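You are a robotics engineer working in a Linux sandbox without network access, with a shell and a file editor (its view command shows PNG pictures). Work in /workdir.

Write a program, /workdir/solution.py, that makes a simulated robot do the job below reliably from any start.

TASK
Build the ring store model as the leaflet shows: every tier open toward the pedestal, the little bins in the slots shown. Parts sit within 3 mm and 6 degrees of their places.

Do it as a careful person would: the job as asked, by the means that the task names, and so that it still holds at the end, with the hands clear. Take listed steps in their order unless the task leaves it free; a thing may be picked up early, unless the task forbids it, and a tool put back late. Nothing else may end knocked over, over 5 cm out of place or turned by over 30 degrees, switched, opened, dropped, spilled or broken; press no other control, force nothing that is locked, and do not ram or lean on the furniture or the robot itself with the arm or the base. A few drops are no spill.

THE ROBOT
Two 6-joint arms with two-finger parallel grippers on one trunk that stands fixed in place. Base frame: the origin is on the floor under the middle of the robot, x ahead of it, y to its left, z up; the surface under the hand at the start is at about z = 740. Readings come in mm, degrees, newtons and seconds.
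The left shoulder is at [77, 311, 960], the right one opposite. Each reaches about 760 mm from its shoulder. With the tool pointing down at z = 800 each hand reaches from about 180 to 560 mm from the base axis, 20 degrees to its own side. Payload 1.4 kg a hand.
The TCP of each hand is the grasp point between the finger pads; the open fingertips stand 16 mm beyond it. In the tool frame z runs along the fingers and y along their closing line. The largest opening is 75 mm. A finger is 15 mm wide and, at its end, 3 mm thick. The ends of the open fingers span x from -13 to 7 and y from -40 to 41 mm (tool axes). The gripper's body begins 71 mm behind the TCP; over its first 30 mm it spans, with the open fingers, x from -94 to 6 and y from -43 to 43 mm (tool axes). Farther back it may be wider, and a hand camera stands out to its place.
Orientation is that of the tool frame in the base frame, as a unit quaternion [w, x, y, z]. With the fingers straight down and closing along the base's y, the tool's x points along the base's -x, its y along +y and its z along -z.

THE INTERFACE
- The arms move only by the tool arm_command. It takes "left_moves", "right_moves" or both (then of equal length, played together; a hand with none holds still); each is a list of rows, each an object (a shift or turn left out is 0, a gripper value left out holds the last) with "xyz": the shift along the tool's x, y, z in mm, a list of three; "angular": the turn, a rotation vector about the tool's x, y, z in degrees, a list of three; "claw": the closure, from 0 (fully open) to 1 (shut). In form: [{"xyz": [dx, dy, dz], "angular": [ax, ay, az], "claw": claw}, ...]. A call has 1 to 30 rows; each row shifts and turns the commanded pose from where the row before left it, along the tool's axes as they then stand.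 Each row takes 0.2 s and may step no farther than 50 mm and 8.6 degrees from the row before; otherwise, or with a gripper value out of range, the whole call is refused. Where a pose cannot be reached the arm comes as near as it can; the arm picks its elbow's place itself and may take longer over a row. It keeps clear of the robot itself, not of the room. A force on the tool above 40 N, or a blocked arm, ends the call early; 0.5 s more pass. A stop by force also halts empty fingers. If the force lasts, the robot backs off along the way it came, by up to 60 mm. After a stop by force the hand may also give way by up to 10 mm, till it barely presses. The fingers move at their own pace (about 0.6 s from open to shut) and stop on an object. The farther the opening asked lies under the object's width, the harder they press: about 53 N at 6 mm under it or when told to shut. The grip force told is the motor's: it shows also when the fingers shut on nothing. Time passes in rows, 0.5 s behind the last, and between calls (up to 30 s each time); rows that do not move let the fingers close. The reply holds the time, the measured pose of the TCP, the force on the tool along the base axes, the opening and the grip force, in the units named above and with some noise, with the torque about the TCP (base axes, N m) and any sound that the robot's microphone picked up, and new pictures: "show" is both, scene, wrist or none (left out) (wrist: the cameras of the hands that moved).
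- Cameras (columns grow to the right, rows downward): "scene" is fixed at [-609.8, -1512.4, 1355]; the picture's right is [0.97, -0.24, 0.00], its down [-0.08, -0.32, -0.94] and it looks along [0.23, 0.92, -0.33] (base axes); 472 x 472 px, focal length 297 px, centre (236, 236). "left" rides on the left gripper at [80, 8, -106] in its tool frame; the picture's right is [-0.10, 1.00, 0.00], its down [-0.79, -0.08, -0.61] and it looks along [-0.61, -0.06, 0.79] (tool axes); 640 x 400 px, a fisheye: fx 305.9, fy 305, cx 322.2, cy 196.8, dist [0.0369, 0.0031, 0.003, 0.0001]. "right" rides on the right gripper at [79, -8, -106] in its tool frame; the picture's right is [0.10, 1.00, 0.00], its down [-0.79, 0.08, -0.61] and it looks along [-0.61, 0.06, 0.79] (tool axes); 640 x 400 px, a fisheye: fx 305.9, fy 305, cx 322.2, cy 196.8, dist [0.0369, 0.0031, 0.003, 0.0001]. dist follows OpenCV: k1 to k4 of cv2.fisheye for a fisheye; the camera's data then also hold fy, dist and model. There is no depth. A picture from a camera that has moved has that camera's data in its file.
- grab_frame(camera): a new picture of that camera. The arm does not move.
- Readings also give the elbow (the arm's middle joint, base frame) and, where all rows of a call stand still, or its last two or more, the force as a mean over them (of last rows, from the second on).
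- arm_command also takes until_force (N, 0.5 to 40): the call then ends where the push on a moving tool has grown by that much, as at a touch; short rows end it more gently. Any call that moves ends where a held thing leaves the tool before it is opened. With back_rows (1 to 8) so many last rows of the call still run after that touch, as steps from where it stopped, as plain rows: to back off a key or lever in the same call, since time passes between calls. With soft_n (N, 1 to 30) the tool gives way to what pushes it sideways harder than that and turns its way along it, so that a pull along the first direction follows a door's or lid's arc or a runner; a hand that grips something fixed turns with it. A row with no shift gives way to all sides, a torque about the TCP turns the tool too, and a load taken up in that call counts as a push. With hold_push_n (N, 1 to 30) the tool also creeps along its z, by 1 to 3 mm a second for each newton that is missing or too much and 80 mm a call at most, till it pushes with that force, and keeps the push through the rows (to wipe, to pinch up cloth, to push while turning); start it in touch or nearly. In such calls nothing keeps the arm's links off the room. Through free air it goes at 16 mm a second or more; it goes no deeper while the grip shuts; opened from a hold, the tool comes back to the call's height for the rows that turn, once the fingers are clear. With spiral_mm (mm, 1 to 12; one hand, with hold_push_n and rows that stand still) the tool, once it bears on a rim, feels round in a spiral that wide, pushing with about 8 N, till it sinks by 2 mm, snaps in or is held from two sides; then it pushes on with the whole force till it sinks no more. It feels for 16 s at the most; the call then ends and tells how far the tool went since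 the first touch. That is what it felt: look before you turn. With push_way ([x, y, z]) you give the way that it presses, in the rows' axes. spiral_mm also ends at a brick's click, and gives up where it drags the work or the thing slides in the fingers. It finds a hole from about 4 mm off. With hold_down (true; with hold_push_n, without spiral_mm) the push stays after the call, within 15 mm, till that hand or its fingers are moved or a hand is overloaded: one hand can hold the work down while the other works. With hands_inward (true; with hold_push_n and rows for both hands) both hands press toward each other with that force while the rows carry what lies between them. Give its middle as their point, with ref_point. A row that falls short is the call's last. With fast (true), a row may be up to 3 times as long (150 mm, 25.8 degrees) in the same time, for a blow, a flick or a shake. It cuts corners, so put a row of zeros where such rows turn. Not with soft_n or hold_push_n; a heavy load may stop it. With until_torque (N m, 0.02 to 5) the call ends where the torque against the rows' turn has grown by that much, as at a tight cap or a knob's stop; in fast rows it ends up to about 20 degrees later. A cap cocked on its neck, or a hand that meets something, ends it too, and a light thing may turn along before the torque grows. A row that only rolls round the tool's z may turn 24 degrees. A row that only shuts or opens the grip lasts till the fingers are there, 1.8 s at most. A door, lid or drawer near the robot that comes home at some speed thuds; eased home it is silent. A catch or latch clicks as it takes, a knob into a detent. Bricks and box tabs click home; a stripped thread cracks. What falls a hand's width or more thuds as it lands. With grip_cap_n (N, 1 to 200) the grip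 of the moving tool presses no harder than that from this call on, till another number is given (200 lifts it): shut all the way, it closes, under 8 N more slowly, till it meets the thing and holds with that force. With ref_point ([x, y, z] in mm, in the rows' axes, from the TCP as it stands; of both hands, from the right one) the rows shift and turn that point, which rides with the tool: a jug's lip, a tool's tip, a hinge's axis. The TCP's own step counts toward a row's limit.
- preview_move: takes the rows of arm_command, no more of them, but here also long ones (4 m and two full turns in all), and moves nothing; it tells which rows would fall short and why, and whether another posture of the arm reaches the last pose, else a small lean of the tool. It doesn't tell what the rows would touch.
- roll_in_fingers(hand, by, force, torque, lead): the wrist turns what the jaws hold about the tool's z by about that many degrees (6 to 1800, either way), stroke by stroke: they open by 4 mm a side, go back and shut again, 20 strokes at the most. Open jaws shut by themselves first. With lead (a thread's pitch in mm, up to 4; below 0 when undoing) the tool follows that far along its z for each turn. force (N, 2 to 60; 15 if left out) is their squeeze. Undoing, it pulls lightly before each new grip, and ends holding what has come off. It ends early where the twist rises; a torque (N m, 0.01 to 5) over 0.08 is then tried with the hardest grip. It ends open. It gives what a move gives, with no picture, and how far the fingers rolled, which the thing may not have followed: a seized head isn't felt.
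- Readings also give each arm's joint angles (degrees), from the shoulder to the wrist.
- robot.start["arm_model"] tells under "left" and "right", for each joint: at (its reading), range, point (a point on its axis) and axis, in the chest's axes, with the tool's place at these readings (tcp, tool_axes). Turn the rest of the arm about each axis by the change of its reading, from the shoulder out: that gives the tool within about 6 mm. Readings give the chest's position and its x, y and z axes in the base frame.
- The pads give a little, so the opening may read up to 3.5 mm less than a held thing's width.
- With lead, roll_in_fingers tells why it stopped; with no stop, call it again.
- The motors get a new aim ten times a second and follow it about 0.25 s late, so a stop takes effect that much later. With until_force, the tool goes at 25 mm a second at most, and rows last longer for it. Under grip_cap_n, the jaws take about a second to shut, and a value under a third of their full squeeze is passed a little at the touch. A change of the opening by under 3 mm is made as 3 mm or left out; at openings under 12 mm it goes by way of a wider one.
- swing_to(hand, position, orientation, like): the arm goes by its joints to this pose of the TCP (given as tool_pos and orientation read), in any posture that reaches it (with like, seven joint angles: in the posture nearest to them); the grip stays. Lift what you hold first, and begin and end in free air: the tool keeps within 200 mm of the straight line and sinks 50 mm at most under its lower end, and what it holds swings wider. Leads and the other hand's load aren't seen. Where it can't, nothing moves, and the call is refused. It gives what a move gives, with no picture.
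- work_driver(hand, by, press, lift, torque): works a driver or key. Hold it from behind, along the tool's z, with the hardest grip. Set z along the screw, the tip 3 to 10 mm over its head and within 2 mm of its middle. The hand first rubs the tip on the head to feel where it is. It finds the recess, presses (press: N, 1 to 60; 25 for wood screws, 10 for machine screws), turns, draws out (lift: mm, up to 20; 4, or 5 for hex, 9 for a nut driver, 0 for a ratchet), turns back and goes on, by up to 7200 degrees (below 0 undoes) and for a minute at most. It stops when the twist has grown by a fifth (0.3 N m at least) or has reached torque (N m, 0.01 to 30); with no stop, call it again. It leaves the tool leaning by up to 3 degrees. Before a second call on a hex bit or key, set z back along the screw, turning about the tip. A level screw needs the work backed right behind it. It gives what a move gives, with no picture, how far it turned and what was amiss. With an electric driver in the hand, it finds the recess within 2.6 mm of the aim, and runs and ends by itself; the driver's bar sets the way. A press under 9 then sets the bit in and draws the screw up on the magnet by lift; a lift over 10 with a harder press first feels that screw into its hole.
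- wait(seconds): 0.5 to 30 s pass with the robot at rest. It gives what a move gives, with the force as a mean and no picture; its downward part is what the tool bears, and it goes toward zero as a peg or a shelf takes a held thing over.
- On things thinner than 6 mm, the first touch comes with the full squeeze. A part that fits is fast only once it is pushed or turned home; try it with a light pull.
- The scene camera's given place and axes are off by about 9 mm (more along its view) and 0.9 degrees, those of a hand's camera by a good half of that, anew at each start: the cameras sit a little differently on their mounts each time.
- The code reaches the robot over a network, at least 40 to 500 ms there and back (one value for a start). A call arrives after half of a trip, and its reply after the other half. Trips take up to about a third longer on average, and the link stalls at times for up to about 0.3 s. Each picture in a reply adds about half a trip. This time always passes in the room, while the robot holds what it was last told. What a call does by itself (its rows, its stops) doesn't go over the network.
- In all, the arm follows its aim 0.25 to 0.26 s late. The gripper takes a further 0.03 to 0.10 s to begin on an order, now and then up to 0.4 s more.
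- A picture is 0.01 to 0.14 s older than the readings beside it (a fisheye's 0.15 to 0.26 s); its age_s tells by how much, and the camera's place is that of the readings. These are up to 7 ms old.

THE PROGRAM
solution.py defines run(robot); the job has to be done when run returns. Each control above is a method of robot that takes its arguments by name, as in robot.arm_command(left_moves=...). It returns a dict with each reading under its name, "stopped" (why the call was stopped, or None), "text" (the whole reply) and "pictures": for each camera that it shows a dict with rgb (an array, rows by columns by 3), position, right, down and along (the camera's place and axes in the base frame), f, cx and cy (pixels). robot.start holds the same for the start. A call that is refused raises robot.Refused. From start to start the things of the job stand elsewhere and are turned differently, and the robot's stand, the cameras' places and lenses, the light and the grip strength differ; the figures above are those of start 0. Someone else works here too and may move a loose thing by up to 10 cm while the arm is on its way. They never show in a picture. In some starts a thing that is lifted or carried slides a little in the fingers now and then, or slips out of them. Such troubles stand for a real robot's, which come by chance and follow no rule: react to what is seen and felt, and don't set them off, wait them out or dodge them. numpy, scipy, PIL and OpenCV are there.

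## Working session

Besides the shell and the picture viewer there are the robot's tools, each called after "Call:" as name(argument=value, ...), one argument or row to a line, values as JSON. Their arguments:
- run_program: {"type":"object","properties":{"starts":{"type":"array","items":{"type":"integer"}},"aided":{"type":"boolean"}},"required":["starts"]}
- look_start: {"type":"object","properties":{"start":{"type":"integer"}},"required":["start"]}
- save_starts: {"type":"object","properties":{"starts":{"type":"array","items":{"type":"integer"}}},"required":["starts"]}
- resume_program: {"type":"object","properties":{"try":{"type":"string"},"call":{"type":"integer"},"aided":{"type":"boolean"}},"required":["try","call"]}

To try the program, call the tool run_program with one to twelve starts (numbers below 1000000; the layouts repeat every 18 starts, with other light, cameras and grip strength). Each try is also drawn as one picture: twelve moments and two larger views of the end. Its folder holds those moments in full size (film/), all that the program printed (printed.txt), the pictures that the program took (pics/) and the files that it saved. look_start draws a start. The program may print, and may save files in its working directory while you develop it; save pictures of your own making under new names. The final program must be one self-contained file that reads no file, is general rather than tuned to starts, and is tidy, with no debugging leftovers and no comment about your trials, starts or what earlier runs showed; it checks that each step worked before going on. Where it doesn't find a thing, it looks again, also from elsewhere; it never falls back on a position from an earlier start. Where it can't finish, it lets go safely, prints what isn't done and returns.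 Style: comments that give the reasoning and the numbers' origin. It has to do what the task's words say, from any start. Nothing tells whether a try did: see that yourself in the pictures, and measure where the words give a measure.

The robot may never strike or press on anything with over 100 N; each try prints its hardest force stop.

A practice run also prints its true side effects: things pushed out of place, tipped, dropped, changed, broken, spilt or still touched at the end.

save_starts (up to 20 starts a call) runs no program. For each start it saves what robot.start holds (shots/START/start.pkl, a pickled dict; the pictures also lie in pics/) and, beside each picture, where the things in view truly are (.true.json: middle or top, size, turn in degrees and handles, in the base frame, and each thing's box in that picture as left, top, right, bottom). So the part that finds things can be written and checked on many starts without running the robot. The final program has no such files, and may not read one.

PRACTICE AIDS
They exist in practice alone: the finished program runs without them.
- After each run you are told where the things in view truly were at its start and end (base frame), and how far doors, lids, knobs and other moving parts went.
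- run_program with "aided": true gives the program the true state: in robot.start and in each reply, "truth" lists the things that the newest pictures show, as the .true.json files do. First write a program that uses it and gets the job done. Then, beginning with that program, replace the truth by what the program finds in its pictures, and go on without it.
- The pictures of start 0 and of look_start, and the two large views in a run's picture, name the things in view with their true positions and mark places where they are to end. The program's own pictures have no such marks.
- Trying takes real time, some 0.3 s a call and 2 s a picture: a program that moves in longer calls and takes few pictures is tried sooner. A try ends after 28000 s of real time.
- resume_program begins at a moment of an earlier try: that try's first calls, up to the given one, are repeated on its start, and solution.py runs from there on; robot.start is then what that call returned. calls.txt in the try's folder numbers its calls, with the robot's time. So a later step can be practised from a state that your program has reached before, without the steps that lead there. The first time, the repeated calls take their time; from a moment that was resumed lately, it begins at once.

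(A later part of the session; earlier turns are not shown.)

```bash
cd /workdir && cat src/50_find.py
```

```text
# ---------------------------------------------------------------------------
# Finding things on the table
# ---------------------------------------------------------------------------

# For each kind: the tint in which it stands out, the grid (mm) and the turns that are tried.
Looks = namedtuple("Looks", "tint step yaws least")
LOOKS = {"base": Looks("yellow", 12, np.arange(0, 360, 6), 0.25),
         "leaflet": Looks("grey", 6, np.arange(-15, 15.1, 1.5), 0.35),
         "bin": Looks("blue", 5, np.arange(0, 180, 12), 0.45),
         "beam": Looks("orange", 10, np.arange(0, 360, 6), 0.42),
         "figure": Looks("orange", 5, np.arange(0, 360, 12), 0.28),
         "tier": Looks("grey", 4, np.arange(0, 360, 9), 0.25),
         "sign": Looks("grey", 4, np.arange(0, 180, 9), 0.45),
         "pedestal": Looks("grey", 3, np.zeros(1), 0.35)}


@lru_cache(maxsize=None)
def outlines(kind, elevation):
    """For views from every 10 degrees round a shape: 90 of the edge points that show."""
    shape, rows = SHAPES[kind], []
    for azimuth in range(0, 360, 10):
        i = shape.showing(shape.centre + (rot(2, azimuth) @ rot(1, -elevation))[:3, 0] * 300)[0]
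        if kind == "base":
            i = i[shape.kinds[i] == YELLOW]
        rows.append(i[np.linspace(0, len(i) - 1, 90).astype(int)] if len(i) else np.zeros(90, int))
    return np.array(rows)


def sweep(picture, kind, spots, yaws):
    """How well the picture's edges fit the kind standing at each spot and turned by each yaw."""
    shape, looks, eye = SHAPES[kind], LOOKS[kind], picture.pose[:3, 3]
    lines = picture.lines(looks.tint, 0.4 * looks.step)
    turns = np.array([rot(2, yaw)[:3, :3].T for yaw in yaws])
    scores = np.zeros((len(spots), len(yaws)))
    # Within a tile of 10 by 10 spots, the picture of each point moves in proportion.
    tiles = np.unique((spots - spots.min(0)) // (10 * looks.step), axis=0, return_inverse=True)[1].ravel()
    for tile in range(tiles.max() + 1):
        middle = spots[tiles == tile].mean(0)
        x, y, z = unit(eye - middle - [0, 0, shape.centre[2]])
        views = outlines(kind, 15 * round(np.arcsin(z) / RAD / 15))
        i = views[np.rint((np.arctan2(y, x) / RAD - yaws) / 10).astype(int) % 36]
        points = shape.points[i] @ turns + middle
        pixels = picture.project(points)
        u, v = np.moveaxis(unit(picture.project(points + shape.tangents[i] @ turns) - pixels), -1, 0)
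        expected = np.stack([u * u - v * v, 2 * u * v], -1)
        # Edges along the commonest direction and the rest must both fit, else the table's edge would do.
        along = np.sum(expected * unit(expected.mean(1, keepdims=True)), -1, keepdims=True) > 0
        weights = [expected * part / (part.sum(1, keepdims=True) + 1) for part in (along, ~along)]
        weights = np.stack(weights, -1).reshape(len(yaws), -1, 2).astype(np.float32)
        slopes = np.stack([picture.project(points + axis) - pixels for axis in np.eye(3)[:2]]).reshape(2, -1)
        where = (spots[tiles == tile] - middle)[:, :2].astype(np.float32) @ slopes.astype(np.float32)
        where += pixels.ravel().astype(np.float32)
        found = cv2.remap(lines, where.reshape(len(where), -1, 2), None, cv2.INTER_NEAREST)
        both = found.reshape(len(where), len(yaws), -1).transpose(1, 0, 2) @ weights
        scores[tiles == tile] = np.sqrt(both.clip(0).prod(-1)).T
    return scores


def grid(low, high, step, z):
    x, y = np.meshgrid(*[np.arange(a, b + 1e-6, step) for a, b in zip(low, high)])
    return np.stack([x.ravel(), y.ravel(), np.full(x.size, z)], 1)


def guesses(picture, kind, spots, yaws, count):
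    """The best distinct poses of a sweep, with their scores."""
    scores, found = sweep(picture, kind, spots, yaws), []
    step, period = LOOKS[kind].step, SYMMETRY.get(kind, 360)
    for _ in range(count):
        i, j = np.unravel_index(scores.argmax(), scores.shape)
        found.append((scores[i, j], upright(*spots[i], yaws[j])))
        near = np.linalg.norm(spots - spots[i], axis=1) < 4.5 * step
        scores[np.ix_(near, np.abs(wrap(yaws - yaws[j], period)) < 25)] = -1
    return found


def match(picture, kind, pose, others):
    """How well edges of the right direction lie where the thing should show them: 0 in clutter, 1 at best."""
    edges = Edges(picture, [(SHAPES[kind], pose)], others)
    if len(edges) < 12:
        return 0.0
    lines = picture.lines("grey" if kind in ("base", "figure") else LOOKS[kind].tint, 0.7)
    found = cv2.remap(lines, edges.pixels[None].astype(np.float32), None, cv2.INTER_LINEAR)[0]
    u, v = edges.along.T
    return float(np.mean(found[:, 0] * (u * u - v * v) + found[:, 1] * 2 * u * v))


class Sighting:
    """A thing fitted to one picture, starting within `off` mm and `tilt` degrees of where it is."""

    def __init__(self, picture, kind, pose, others=(), off=5.0, tilt=0.5):
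        shape, middle = SHAPES[kind], shift(*SHAPES[kind].centre)
        turn = 0.01 if kind == "pedestal" else off / shape.radius / RAD
        reaches = (20, 14, 9, 6, 4, 3, 2)
        if tilt < 1:
            spans, steps = (off, off, off / 2, 0, 0, turn), (off / 4, off / 4, off / 2, 1, 1, turn / 2)
            pose = search(picture, [(shape, pose)], others, pose @ middle, spans, steps)[0] @ pose
            reaches = (4, 3, 2)
        fit = track(picture, [(shape, pose)], others, pose @ middle, (off, off, off, tilt, tilt, turn), reaches)
        self.picture, self.score, self.count = picture, fit.score, fit.count
        self.match = match(picture, kind, fit.move @ pose, others)
        self.seen = inverse(picture.pose) @ fit.move @ pose
        # Besides the fit's own doubt: the arm's model holds to 0.7 mm and 0.2 degrees, and
        # a shape that is 0.4 mm too large or small seems nearer or farther.
        depth = apply(inverse(self.seen @ middle), [0, 0, 0]) * 0.4 / shape.radius
        doubt = np.linalg.inv(fit.information + 1e-4 * np.eye(6)) + np.diag([0.5] * 3 + [0.04] * 3)
        doubt[:3, :3] += np.outer(depth, depth)
        self.weight = np.linalg.cholesky(np.linalg.inv(doubt)).T

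    @property
    def pose(self):
        return self.picture.pose @ self.seen


def level_of(kind):
    return TABLE_Z + PLATE * (kind == "base")


def on_table(kind, pose):
    return upright(*pose[:2, 3], level_of(kind), yaw_of(pose))


class Thing:
    """`place` is where on the model it has been built in; `failed` lists the arms and grasps that went wrong."""

    def __init__(self, kind, pose, sightings=()):
        self.kind, self.shape, self.pose, self.sightings = kind, SHAPES[kind], pose, list(sightings)
        self.place, self.failed = None, []

    @property
    def loose(self):
        return self.place is None and self.kind not in ("base", "leaflet")

    @property
    def item(self):
        return self.shape, self.pose

    @property
    def match(self):
        """The sightings' mean match; a thing that few pictures confirm counts for less."""
        return sum(s.match for s in self.sightings) / (len(self.sightings) + 0.2)


# How far the entries of Arm.errors are expected to be off.
ERROR_SIZES = np.array([3.0] * 6 + [0.4] * 6 + [8.0] * 3 + [1.2] * 3 + [8.0] * 3 + [0.8] * 3)


def calibrate(arms, things, pictures):
    """Finds the arms' errors and the things' places that best explain all sightings of upright things."""
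    owners, sightings = zip(*[(n, s) for n, thing in enumerate(things) for s in thing.sightings])
    cameras = [pictures.index(s.picture) for s in sightings]
    middles = np.array([shift(*things[n].shape.centre) for n in owners])
    seen = np.array([s.seen for s in sightings]) @ middles
    weights = np.array([s.weight for s in sightings])

    @lru_cache(maxsize=8)
    def camera_poses(errors):
        errors = np.reshape(errors, (-1, 24))
        return np.array([p.arm.camera_pose(p.q, p.lag, errors[arms.index(p.arm)]) for p in pictures])

    def places(x):
        return np.array([upright(a, b, level_of(t.kind), yaw) for t, (a, b, yaw) in zip(things, x[48:].reshape(-1, 3))])

    def misses(x):
        E = inverse(places(x)[list(owners)] @ middles) @ camera_poses(tuple(x[:48]))[cameras] @ seen
        turn = (E[:, [2, 0, 1], [1, 2, 0]] - E[:, [1, 2, 0], [2, 0, 1]]) / 2 / RAD
        miss = np.einsum("nij,nj->ni", weights, np.hstack([E[:, :3, 3], turn]))
        # A sighting that misses by far is a wrong fit; it must not pull in proportion.
        miss /= (1 + np.sum(miss ** 2, 1, keepdims=True) / 16) ** 0.3
        return np.r_[miss.ravel(), x[:48] / np.tile(ERROR_SIZES, 2)]

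    start = np.r_[arms[0].errors, arms[1].errors, np.ravel([[*t.pose[:2, 3], yaw_of(t.pose)] for t in things])]
    x = least_squares(misses, start, method="lm", ftol=1e-4, x_scale="jac").x
    arms[0].errors, arms[1].errors = x[:24], x[24:48]
    for thing, pose in zip(things, places(x)):
        thing.pose = pose
    for picture, pose in zip(pictures, camera_poses(tuple(x[:48]))):
        picture.pose = pose
    return misses(x)[:-48].reshape(-1, 6)


def sight_base(picture):
    """The base in a picture whose camera may be off by several degrees, or None."""
    found = guesses(picture, "base", grid((260, -360), (660, 360), 12, level_of("base")), LOOKS["base"].yaws, 3)
    sightings = [Sighting(picture, "base", pose, off=20, tilt=4) for score, pose in found if score > 0.06]
    best = max(sightings, key=lambda s: s.score, default=None)
    # Right fits score 0.7 or more; a fit that is one tower off gets about 0.55.
    return best if best and best.score > 0.67 and best.count > 300 else None


def gap(a, b):
    return np.linalg.norm(a[:2, 3] - b[:2, 3])


def alike(kind, a, b, within):
    return gap(a, b) < 1.5 * within and abs(wrap(yaw_of(a) - yaw_of(b), SYMMETRY.get(kind, 360))) < 14


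def clear_view(picture, kind, points, others=()):
    """Which points the picture shows from near enough and from well above; the leaflet is large and upright."""
    rays = picture.pose[:3, 3] - points
    good = (np.linalg.norm(rays, axis=1) < 550) & (unit(rays)[:, 2] > 0.4) | (kind == "leaflet")
    good[good] = picture.shows(points[good], others)
    return good


def sight_all(pictures, kind, pose, others, off):
    """Sightings of a thing in the (at most four) pictures that show the most of it, the nearest first."""
    shape = SHAPES[kind]
    points = apply(pose, shape.points[::len(shape.points) // 40])
    ranked = sorted(((clear_view(p, kind, points, others).mean(), np.linalg.norm(p.pose[:3, 3] - pose[:3, 3]), n)
                     for n, p in enumerate(pictures)), key=lambda view: -view[0] ** 2 / view[1])
    return [Sighting(pictures[n], kind, pose, others, off) for share, _, n in ranked[:4] if share > 0.4]


def free_spots(spots, kind, known):
    """Spots where a thing of this kind could stand without running into a known one."""
    shape = SHAPES[kind]
    room = 0 if kind == "beam" else 0.8 * np.minimum(-shape.low, shape.high)[:2].min()
    for thing in known:
        local = apply(inverse(thing.pose), spots)[:, :2]
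        if thing.kind != "beam":
            spots = spots[np.maximum(thing.shape.low[:2] - local, local - thing.shape.high[:2]).max(1) > room]
    return spots


def find(kind, count, pictures, known, low, high):
    """Up to `count` more things of a kind between two corners of the table."""
    shape, looks, others = SHAPES[kind], LOOKS[kind], [thing.item for thing in known]
    area, proposals = free_spots(grid(low, high, looks.step, TABLE_Z), kind, known), []
    # Each spot is tried in the four nearest pictures that show it.
    middles = area + shape.centre * UP
    ranges = np.array([np.where(clear_view(p, kind, middles), np.linalg.norm(middles - p.pose[:3, 3], axis=1), np.inf)
                       for p in pictures])
    for picture, near in zip(pictures, np.isfinite(ranges) & (ranges <= np.sort(ranges, 0)[:4][-1])):
        spots = area[near]
        # Only spots with edges about them are worth a sweep.
        busy = cv2.blur(np.linalg.norm(picture.lines(looks.tint, 0.4 * looks.step), axis=2), (41, 41))
        u, v = picture.project(spots + shape.centre * UP).astype(int).T
        spots = spots[busy[v, u] > (0.05 if looks.tint == "grey" else 0.01)]
        if len(spots):
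            proposals += [(*guess, picture) for guess in guesses(picture, kind, spots, looks.yaws, 3 * count + 2)]
    tried, found = [], []
    for _, pose, picture in sorted(proposals, key=lambda proposal: -proposal[0]):
        if len(tried) < 20 + 10 * count and not any(alike(kind, pose, other, looks.step) for other in tried):
            tried.append(pose)
            first = Sighting(picture, kind, pose, others, 1.2 * looks.step)
            if first.match > 0.8 * looks.least and not any(alike(kind, first.pose, t.pose, 6) for t in found):
                # A tier looks much the same when turned half round, so both ways compete.
                for turn in (0, 180) if kind == "tier" else (0,):
                    found.append(Thing(kind, on_table(kind, first.pose @ rot(2, turn))))
                    found[-1].sightings = sight_all(pictures, kind, found[-1].pose, others, 6) or [first][turn:]
    best = []
    for thing in sorted(found, key=lambda thing: -thing.match):
        if len(best) < count and thing.match > looks.least and all(gap(thing.pose, t.pose) > 1.1 * shape.radius for t in best):
            best.append(thing)
    return best


def calibrate_eye(arm, pictures):
    """Finds where the fingers stand before the camera; only they stay sharp in the median of the pictures."""
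    picture = copy(pictures[0])
    picture.rgb, picture.cover = np.median([p.rgb for p in pictures], 0), []
    picture.grain /= 2
    fingers, hand = finger_shape(round(OPEN)), picture.hand
    body = [(Shape([box(-102, 16, -70, 70, -95, -45)], spacing=50), hand)]
    hand = search(picture, [(fingers, hand)], body, hand, (12, 10, 12, 0, 0, 0), (1.5, 1, 1.5, 1, 1, 1))[0] @ hand
    fit = track(picture, [(fingers, hand)], body, hand, (3, 3, 3, 0.25, 0.25, 0.25), (4, 3, 2))
    arm.eye = inverse(fit.move @ hand) @ picture.pose
    return fit.score


def read_bin_plan(sightings):
    """The sticker's blue squares by level and tower, or None if no picture shows them all."""
    squares = np.array([[x, y, 0] for y in STICKER_ROWS for x in STICKER_COLUMNS])
    shades = []
    for sighting in sightings:
        points = apply(sighting.pose, squares)
        if clear_view(sighting.picture, "base", points).all():
            rgb = sighting.picture.sample(sighting.picture.project(points)[None])[0]
            shades.append(rgb @ TINTS["blue"] / (rgb.mean(1) + 10))
    # Blue squares have a shade of 0.7 or more, white ones stay under 0.15 in any light.
    return (np.median(shades, 0) > 0.35).reshape(3, 3) if shades else None
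```

```bash
cd /workdir && cat src/55_plan.py
```

```text
# ---------------------------------------------------------------------------
# Planning: which arm takes a part, how, and by which way
# ---------------------------------------------------------------------------

HOVER = 60.0        # height from which the hand looks at a part before it comes down
LOW_HOVER = 32.0    # the least such height, at which the fingertips just clear the part
BIN_RISE = 50.0     # a bin has to come in over its tier's studs

# `hand` is the hand's pose in the part's frame. The fingers come down in the pose `pick` at the opening
# `entry` and meet the part at `width`; with an entry below the width they spread against a bin's walls.
Grasp = namedtuple("Grasp", "hand pick entry width cost balls")


def grasps_of(kind):
    grasps = []

    def add(point, yaws, pad, width, play, cost, pitches=(-30, -20, -10, 0, 10, 20, 25, 30, 35, 40, 45, 50), skew=0):
        """`pad(pitch)` is the point of the finger pads, in tool x and z, that goes to `point`.

        With a skew the hand comes down askew, and the closing fingers turn the part into line.
        """
        entry = min(width + 2 * play, OPEN)
        for yaw, pitch, turn in product(yaws, pitches, {skew, -skew}):
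            x, z = pad(pitch)
            hand, pick = (shift(*point) @ hand_down(yaw + a, pitch) @ shift(-x, 0, -z) for a in (0, turn))
            balls = hand_balls(entry, width).copy()
            if play < 0:    # what is inside the bin can touch nothing else
                balls[apply(hand, balls[:, :3])[:, 2] < 31, 3] = -50
            # Steep hands keep the camera clear of things and give it the better view.
            grasps.append(Grasp(hand, pick, entry, width, cost + ((pitch - 10) / 45) ** 2, balls))

    def tip(ahead):
        return lambda pitch: (-1 - ahead(pitch) * np.cos(pitch * RAD), 16 - ahead(pitch) * np.sin(pitch * RAD))

    far = (40, 45, 50)
    if kind == "tier":
        add((0, 0, 36), (90, -90), lambda pitch: (-7, 0), 58, 8, 0)
        for side in (-1, 1):
            add((0, 16 * side, 33), (-90 * side,), lambda pitch: (-3, 6), 58, 8, 0.8, far)
            add((24.5 * side, 0, 30), (0, 180), lambda pitch: (-3, 6), 44, 8, 0.8)
    elif kind == "bin":
        # A finger flares to one side, so its tip stands off the middle to leave equal room at the rim.
        add((0, 0, 14), (90, -90), tip(lambda pitch: 0.31 * pitch - 6), 16, -7.5, 0, range(-20, 46, 5))
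        add((0, 0, 17), (0, 180), tip(lambda pitch: 0.25 * pitch - 5), 36, -9, 0.6, range(-10, 41, 5))
        add((0, 0, 25), (90, -90), lambda pitch: (-3, 6), 37, 10, 1)
        add((0, 0, 25), (0, 180), lambda pitch: (-3, 6), 56, 9, 1)
        add((0, 0, 25), (90, -90), lambda pitch: (-3, 6), 37, 17, 2, far, skew=22)
    elif kind == "beam":
        for angle, x in ((-35, 18), (-35, 0), (-17.5, 0), (0, 0), (17.5, 0), (35, 0), (35, -18)):
            point = apply(shift(0, -164.7, 0) @ rot(2, angle), [x, 165.8 if angle % 35 else 164.7, 9])
            add(point, (angle, angle + 180), lambda pitch: (-1.5, 13), 9, 9, (abs(angle) + abs(x)) / 50)
            add(point + 4 * UP, (angle, angle + 180), lambda pitch: (-1.5, 13), 9, 22, 4, far, skew=30)
    elif kind == "sign":
        add((0, 0, 38), (90, -90), lambda pitch: (-3, 6), 59, 8, 0)
        add((0, 0, 36), (0, 180), lambda pitch: (-3, 6), 5, 10, 0.7)
        add((0, 0, 36), (0, 180), lambda pitch: (-3, 6), 5, 22, 2, far, skew=25)
    elif kind == "pedestal":
        add((0, 0, 46), range(0, 360, 15), lambda pitch: (-3, 6), 31, 10, 0)
    elif kind == "figure":
        add((0, -11.9, 66.8), (90, -90), lambda pitch: (-4, 4), 18, 10, 0)
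        add((0, 4.2, 67), (0, 180), lambda pitch: (-3, 6), 48, 8, 0.8)
        add((0, -11.9, 66.8), (90, -90), lambda pitch: (-4, 4), 18, 22, 2, far, skew=20)
    return grasps


@lru_cache(maxsize=None)
def hand_balls(*openings):
    """Balls that fill the wrist and the hand at these openings: tool x, y, z, radius, and the room each needs."""
    balls = [(x, y, -70, 16, 7) for x in (-86, -58, -30, -3) for y in (-46, -16, 16, 46)]
    balls += [(-44, 0, -110, 33, 7), (-44, 0, -140, 33, 7), (-44, 0, -170, 42, 7)]
    balls += [(85, y, -113, 22, 7) for y in (-8, 8)] + [(55, 0, -115, 14, 7), (25, 0, -115, 14, 7)]
    for z, count in ((14.3, 2), (5, 3), (-5, 4), (-17, 4), (-30, 4), (-44, 5)):
        near, far, thick = (np.interp(-z, -FINGER_CUTS[:, 0], FINGER_CUTS[:, k]) for k in (1, 2, 3))
        for x, radius in zip(np.linspace(near - thick / 2, far + thick / 3, count), np.linspace(1 / 2, 1 / 3, count) * thick):
            balls += [(x, side * (opening / 2 + radius), z, radius, 2) for side in (-1, 1) for opening in openings]
    return np.array(balls)


class Room:
    """Distances to the table and to the things on it, each taken as solid from its top down.

    A pose that is clear of them is also clear all the way up from there.
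    """

    LEVELS = TABLE_Z + np.r_[0:60:3, 60:160:4, 160:290:16].astype(np.float32)

    def __init__(self, things, low=(100, -850), high=(950, 750), cell=4.0):
        self.low, self.cell = np.array(low, float), cell
        self.size = np.ceil((np.array(high) - low) / cell).astype(int)
        tops = np.full(self.size, TABLE_Z, np.float32)
        for thing in things:
            planes = thing.shape.planes @ inverse(thing.pose)
            for corners, faces in zip(thing.shape.solids, thing.shape.faces):
                cells = self.cells(apply(thing.pose, corners))
                (i0, j0), (i1, j1) = cells.min(0), cells.max(0) + 1
                xy = self.low + cell * np.moveaxis(np.mgrid[i0:i1, j0:j1], 0, -1)
                up, free = planes[faces, 2], -xy @ planes[faces, :2].T - planes[faces, 3]
                z = (free + 0.5 * cell * np.sqrt(np.abs(1 - up * up))) / np.where(np.abs(up) < 1e-4, 1e-4, up)
                top, bottom = z[..., up > -1e-4].min(-1), z[..., up <= -1e-4].max(-1)
                tops[i0:i1, j0:j1] = np.maximum(tops[i0:i1, j0:j1], np.where(top > bottom, top, 0))
        self.across = np.zeros((*self.size, len(self.LEVELS)), np.float32)
        for k, level in enumerate(self.LEVELS[:-1]):
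            self.across[..., k + 1] = cv2.distanceTransform(np.uint8(tops <= level + 0.5), cv2.DIST_L2, 5).clip(0, 999) * cell

    @classmethod
    def about(cls, things, pose):
        """A finer one for the reach of a hand round one place."""
        near = [thing for thing in things if gap(thing.pose, pose) < 300 + thing.shape.radius]
        return cls(near, pose[:2, 3] - 300, pose[:2, 3] + 300, 2.0)

    def cells(self, points):
        return np.rint((points[..., :2] - self.low) / self.cell).astype(int).clip(0, self.size - 1)

    def distance(self, points):
        i, j = np.moveaxis(self.cells(points), -1, 0)
        above = (points[..., 2:].astype(np.float32) - self.LEVELS).clip(0)
        return np.sqrt((self.across[i, j] ** 2 + above ** 2).min(-1))


def body_distance(points):
    """Distance to the robot's own cross beam, shoulders and mast, at the size at which its controller avoids them."""
    x, y, z = np.moveaxis(points, -1, 0)
    beam = np.linalg.norm(np.stack([x - 165, np.abs(y) - 505, z - 868]).clip(0), axis=0)
    shoulders = np.hypot((np.hypot(x - 60, np.abs(y) - 300) - 65).clip(0), (z - 980).clip(0))
    return np.minimum(np.minimum(beam, shoulders), np.hypot(x, y) - 70)


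def leeway(arm, q, balls, room):
    """For joint angles: the least room that any ball has, as a multiple of what it must have."""
    def placed(T):
        return (balls[..., :3] @ T[..., :3, :3].swapaxes(-1, -2)) + T[..., None, :3, 3]

    true = placed(arm.hand_at(q))
    body = np.minimum(body_distance(true), body_distance(placed(tool_pose(arm.side, q))))
    return np.minimum((room.distance(true) - balls[..., 3]) / balls[..., 4], (body - balls[..., 3]) / 5).min(-1)


def rate(arm, hands, balls, rise, room):
    """Cost of each hand pose (by part pose and grasp): 0 is easy, infinite is impossible."""
    q = arm.joints_for(hands)
    slack = np.minimum(joint_room(q), joint_room(arm.joints_for(shift(0, 0, rise) @ hands)))
    costs = np.where(slack > 1, (1 - slack / 25).clip(0) ** 2, np.inf)
    i, j = np.nonzero(slack > 1)
    if room is not None and len(i):
        free = leeway(arm, q[i, j], balls[j], room)
        costs[i, j] += np.where(free > 1, 1.5 * (1 - (free - 1) / 3).clip(0) ** 2, np.inf)
    return costs


def polar(side, turn, radius, z, pitch, twist):
    """A hand pose about the shoulder's axis; a turn above 0 swings it toward the robot's middle."""
    return shift(60, 300 * side, z) @ rot(2, -side * turn) @ shift(radius, 0, 0) @ hand_down(-side * twist, pitch)


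def route(arm, goal, balls, room):
    """Corners of a way to the goal's joint readings: straight up, across by the joints and straight down."""
    ups = [arm.column(arm.hand_at(q), np.arange(0, 201, 25), 0) for q in (arm.links, goal)]
    ups = [np.vstack([q, up[1:]]) for q, up in zip((arm.links, goal), ups)]
    # Drawn in to this posture, the hand and what it holds pass over the finished model.
    drawn_in = arm.joints_for(polar(arm.side, 0, 330, 1010, 5, 0))[1:4]
    # On the way the hand trails and cuts corners, so it needs more room than at rest.
    balls = np.c_[balls[:, :4], np.full(len(balls), 22)]

    @lru_cache(maxsize=None)
    def free(a, b):
        count = int(np.abs(np.subtract(a, b)).max() / 1.5) + 2
        return leeway(arm, np.linspace(a, b, count), balls, room).min()

    ways = []
    for i, j in product(*[{*range(0, len(up), 2), len(up) - 1} for up in ups]):
        a, b = ups[0][i], ups[1][j]
        over_a, over_b = (np.r_[q[0], drawn_in, q[4:]] for q in (a, b))
        for corners in ([a, b], [a, over_a, b], [a, over_b, b], [a, over_a, over_b, b]):
            length = 25 * (i + j) + 5 * np.linalg.norm(np.diff(corners, axis=0), axis=1).sum() + 30 * len(corners)
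            ways.append((length, i, j, list(map(tuple, corners))))
    best = 0.25, None
    for _, i, j, corners in sorted(ways):
        room_left = min(free(a, b) for a, b in zip(corners, corners[1:]))
        if room_left > best[0] + 0.05:
            best = room_left, [*ups[0][1:i + 1], *np.repeat(corners, 2, 0)[:-1], *ups[1][j::-1]]
        if room_left > 1:
            break
    if best[1] is None:
        raise Setback(f"no free way for the {arm.name} arm")
    return best[1]


Move = namedtuple("Move", "cost thing arm grasp goal place")


class Planner:
    """Chooses the next move. `things` is everything on the table, built or loose; `model` is what will stand."""

    def __init__(self, arms, things, model):
        self.arms, self.things, self.model = arms, things, model
        # The table's edges are not measured; it is there wherever the kit lay.
        corners = np.vstack([apply(t.pose, t.shape.corners)[:, :2] for t in things if t.kind != "leaflet"])
        self.table = ConvexHull(corners).equations

    def without(self, *some):
        return [thing for thing in self.things if thing not in some]

    def options(self, kind, poses, room, picking=False, rise=LOW_HOVER):
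        """Costs by pose, arm and grasp."""
        hands = poses[:, None] @ np.array([grasp.pick if picking else grasp.hand for grasp in GRASPS[kind]])
        balls = np.array([grasp.balls for grasp in GRASPS[kind]])
        return np.stack([rate(arm, hands, balls, rise, room) for arm in self.arms], 1)

    def picks(self, thing, among=None):
        room = Room.about(among or self.without(thing), thing.pose)
        costs = self.options(thing.kind, thing.pose[None], room, True)[0] + [grasp.cost for grasp in GRASPS[thing.kind]]
        for arm, failed in thing.failed:
            turns = [np.linalg.norm(grasp.hand[:3, :3] - failed.hand[:3, :3]) for grasp in GRASPS[thing.kind]]
            costs[self.arms.index(arm)] += 1.5 * (1 - np.array(turns) / 0.5).clip(0)
        return costs

    def places(self, kind, goal):
        """For each arm and grasp, the cost of the best of the goal's equal poses, and that pose."""
        poses = goal @ rot(2, np.arange(0, 360, max(SYMMETRY.get(kind, 360), 15)))
        costs = self.options(kind, poses, Room.about(self.things, goal), rise=BIN_RISE if kind == "bin" else LOW_HOVER)
        return costs.min(0), poses[costs.argmin(0)]

    def next_move(self, loose, goals):
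        """The best move toward having one of the loose things at one of the goals (poses by the place's name)."""
        kind = loose[0].kind
        picks = {thing: self.picks(thing) for thing in loose}
        places = {place: self.places(kind, goal) for place, goal in goals.items()}
        moves = []
        for thing in loose:
            for place, (costs, poses) in places.items():
                a, g = np.unravel_index((picks[thing] + costs).argmin(), costs.shape)
                moves.append(Move(picks[thing][a, g] + costs[a, g], thing, self.arms[a], GRASPS[kind][g], poses[a, g], place))
        best = min(moves, key=lambda move: move.cost)
        if best.cost > 2.5:
            onward = min((costs for costs, _ in places.values()), key=np.min)
            easiest = sorted(loose, key=lambda thing: picks[thing].min())[:3]
            best = min([best] + [self.relay(thing, picks[thing], onward) for thing in easiest], key=lambda move: move.cost)
        if best.cost == np.inf:
            best = min([best] + [move for thing in loose for move in self.clearing(thing)], key=lambda move: move.cost)
        return best

    def clearing(self, thing):
        """Moves that take a loose neighbour out of the hand's way to the thing."""
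        for other in self.without(thing):
            if other.loose and gap(other.pose, thing.pose) < 170 + other.shape.radius:
                if self.picks(thing, self.without(thing, other)).min() < np.inf:
                    yield self.relay(other, self.picks(other), 0, thing)

    def rescue(self):
        """A move for a loose thing that the growing model would put out of the hands' reach, if there is one."""
        fixed = [thing for thing in self.things if not thing.loose]
        for thing in self.without(*fixed):
            if gap(thing.pose, fixed[0].pose) < 350 and self.picks(thing, fixed + self.model).min() > 4:
                move = self.relay(thing, self.picks(thing), 0)
                if move.cost < np.inf:
                    return move
        return None

    def spots(self, thing, room):
        """Poses on the table with 25 mm of room all round."""
        points = grid((230, -640), (620, 600), 30, TABLE_Z)
        turns = rot(2, np.arange(0, SYMMETRY.get(thing.kind, 360), 15))
        poses = (np.array([shift(*point) for point in points])[:, None] @ turns).reshape(-1, 4, 4)
        outline = apply(poses, thing.shape.corners[ConvexHull(thing.shape.corners[:, :2]).vertices])
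        inner = apply(poses, thing.shape.points[::len(thing.shape.points) // 25])
        i, j = np.moveaxis(room.cells(np.concatenate([outline, inner], 1)), -1, 0)
        on_table = (outline[..., :2] @ self.table[:, :2].T + self.table[:, 2]).max((1, 2)) < 0
        return poses[on_table & (room.across[i, j, 1].min(1) > 25)]

    def relay(self, thing, picks, onward, shunned=None):
        """A move to a spot on the table from which the thing can be taken in a better way."""
        room, grasps = Room(self.without(thing) + self.model, cell=3.0), GRASPS[thing.kind]
        poses = self.spots(thing, room)
        if shunned:
            poses = poses[np.linalg.norm(poses[:, :2, 3] - shunned.pose[:2, 3], axis=1) > 200 + thing.shape.radius]
        onward = onward + np.array([grasp.cost for grasp in grasps])
        extra = 1 + np.linalg.norm(poses[:, :2, 3] - thing.pose[:2, 3], axis=1) / 600
        # Reach alone is quick to rate; only the best spots are then checked for room.
        for check in (None, room):
            costs = self.options(thing.kind, poses, check)
            # Where no spot serves at once, one that can be taken in many ways leads on to another.
            variety = 12 - 4 * np.isfinite(costs).mean((1, 2))
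            total = (costs + picks).min((1, 2)) + np.minimum((costs + onward).min((1, 2)), variety) + extra
            best = np.argsort(total)[:120]
            poses, costs, total, extra = poses[best], costs[best], total[best], extra[best]
        a, g = np.unravel_index((costs[0] + picks).argmin(), picks.shape)
        return Move(total[0], thing, self.arms[a], grasps[g], poses[0], None)

    def refuge(self, move):
        """A spot to set down what a move has picked up."""
        picks = np.array([[0 if arm is move.arm and grasp is move.grasp else np.inf for grasp in GRASPS[move.thing.kind]]
                          for arm in self.arms])
        move = self.relay(move.thing, picks, 0)
        if move.cost == np.inf:
            raise Failed(f"there is no room to set the {move.thing.kind} down")
        return move.goal

    def views(self, point, count, arms):
        """Up to `count` arms and joint readings that show a point from different sides, beside the fingertips."""
        yaws, pitches = np.array(list(product(range(0, 360, 20), (-15, 0, 15, 30, 45)))).T
        hands = np.array([shift(*point) @ hand_down(*angles) @ shift(-10, 0, -170) for angles in zip(yaws, pitches)])
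        balls = hand_balls(OPEN) + [0, 0, 0, 15, 0]
        room = Room(self.things)
        costs = np.array([rate(arm, hands[:, None], balls[None], 0, room)[:, 0] for arm in arms]) + np.abs(pitches) / 60
        for _ in range(count):
            a, i = np.unravel_index(costs.argmin(), costs.shape)
            if costs[a, i] < np.inf:
                yield arms[a], arms[a].joints_for(hands[i])
            costs += 3 * (1 - np.abs(wrap(yaws - yaws[i])) / 100).clip(0)


GRASPS = {kind: grasps_of(kind) for kind in SHAPES}
```

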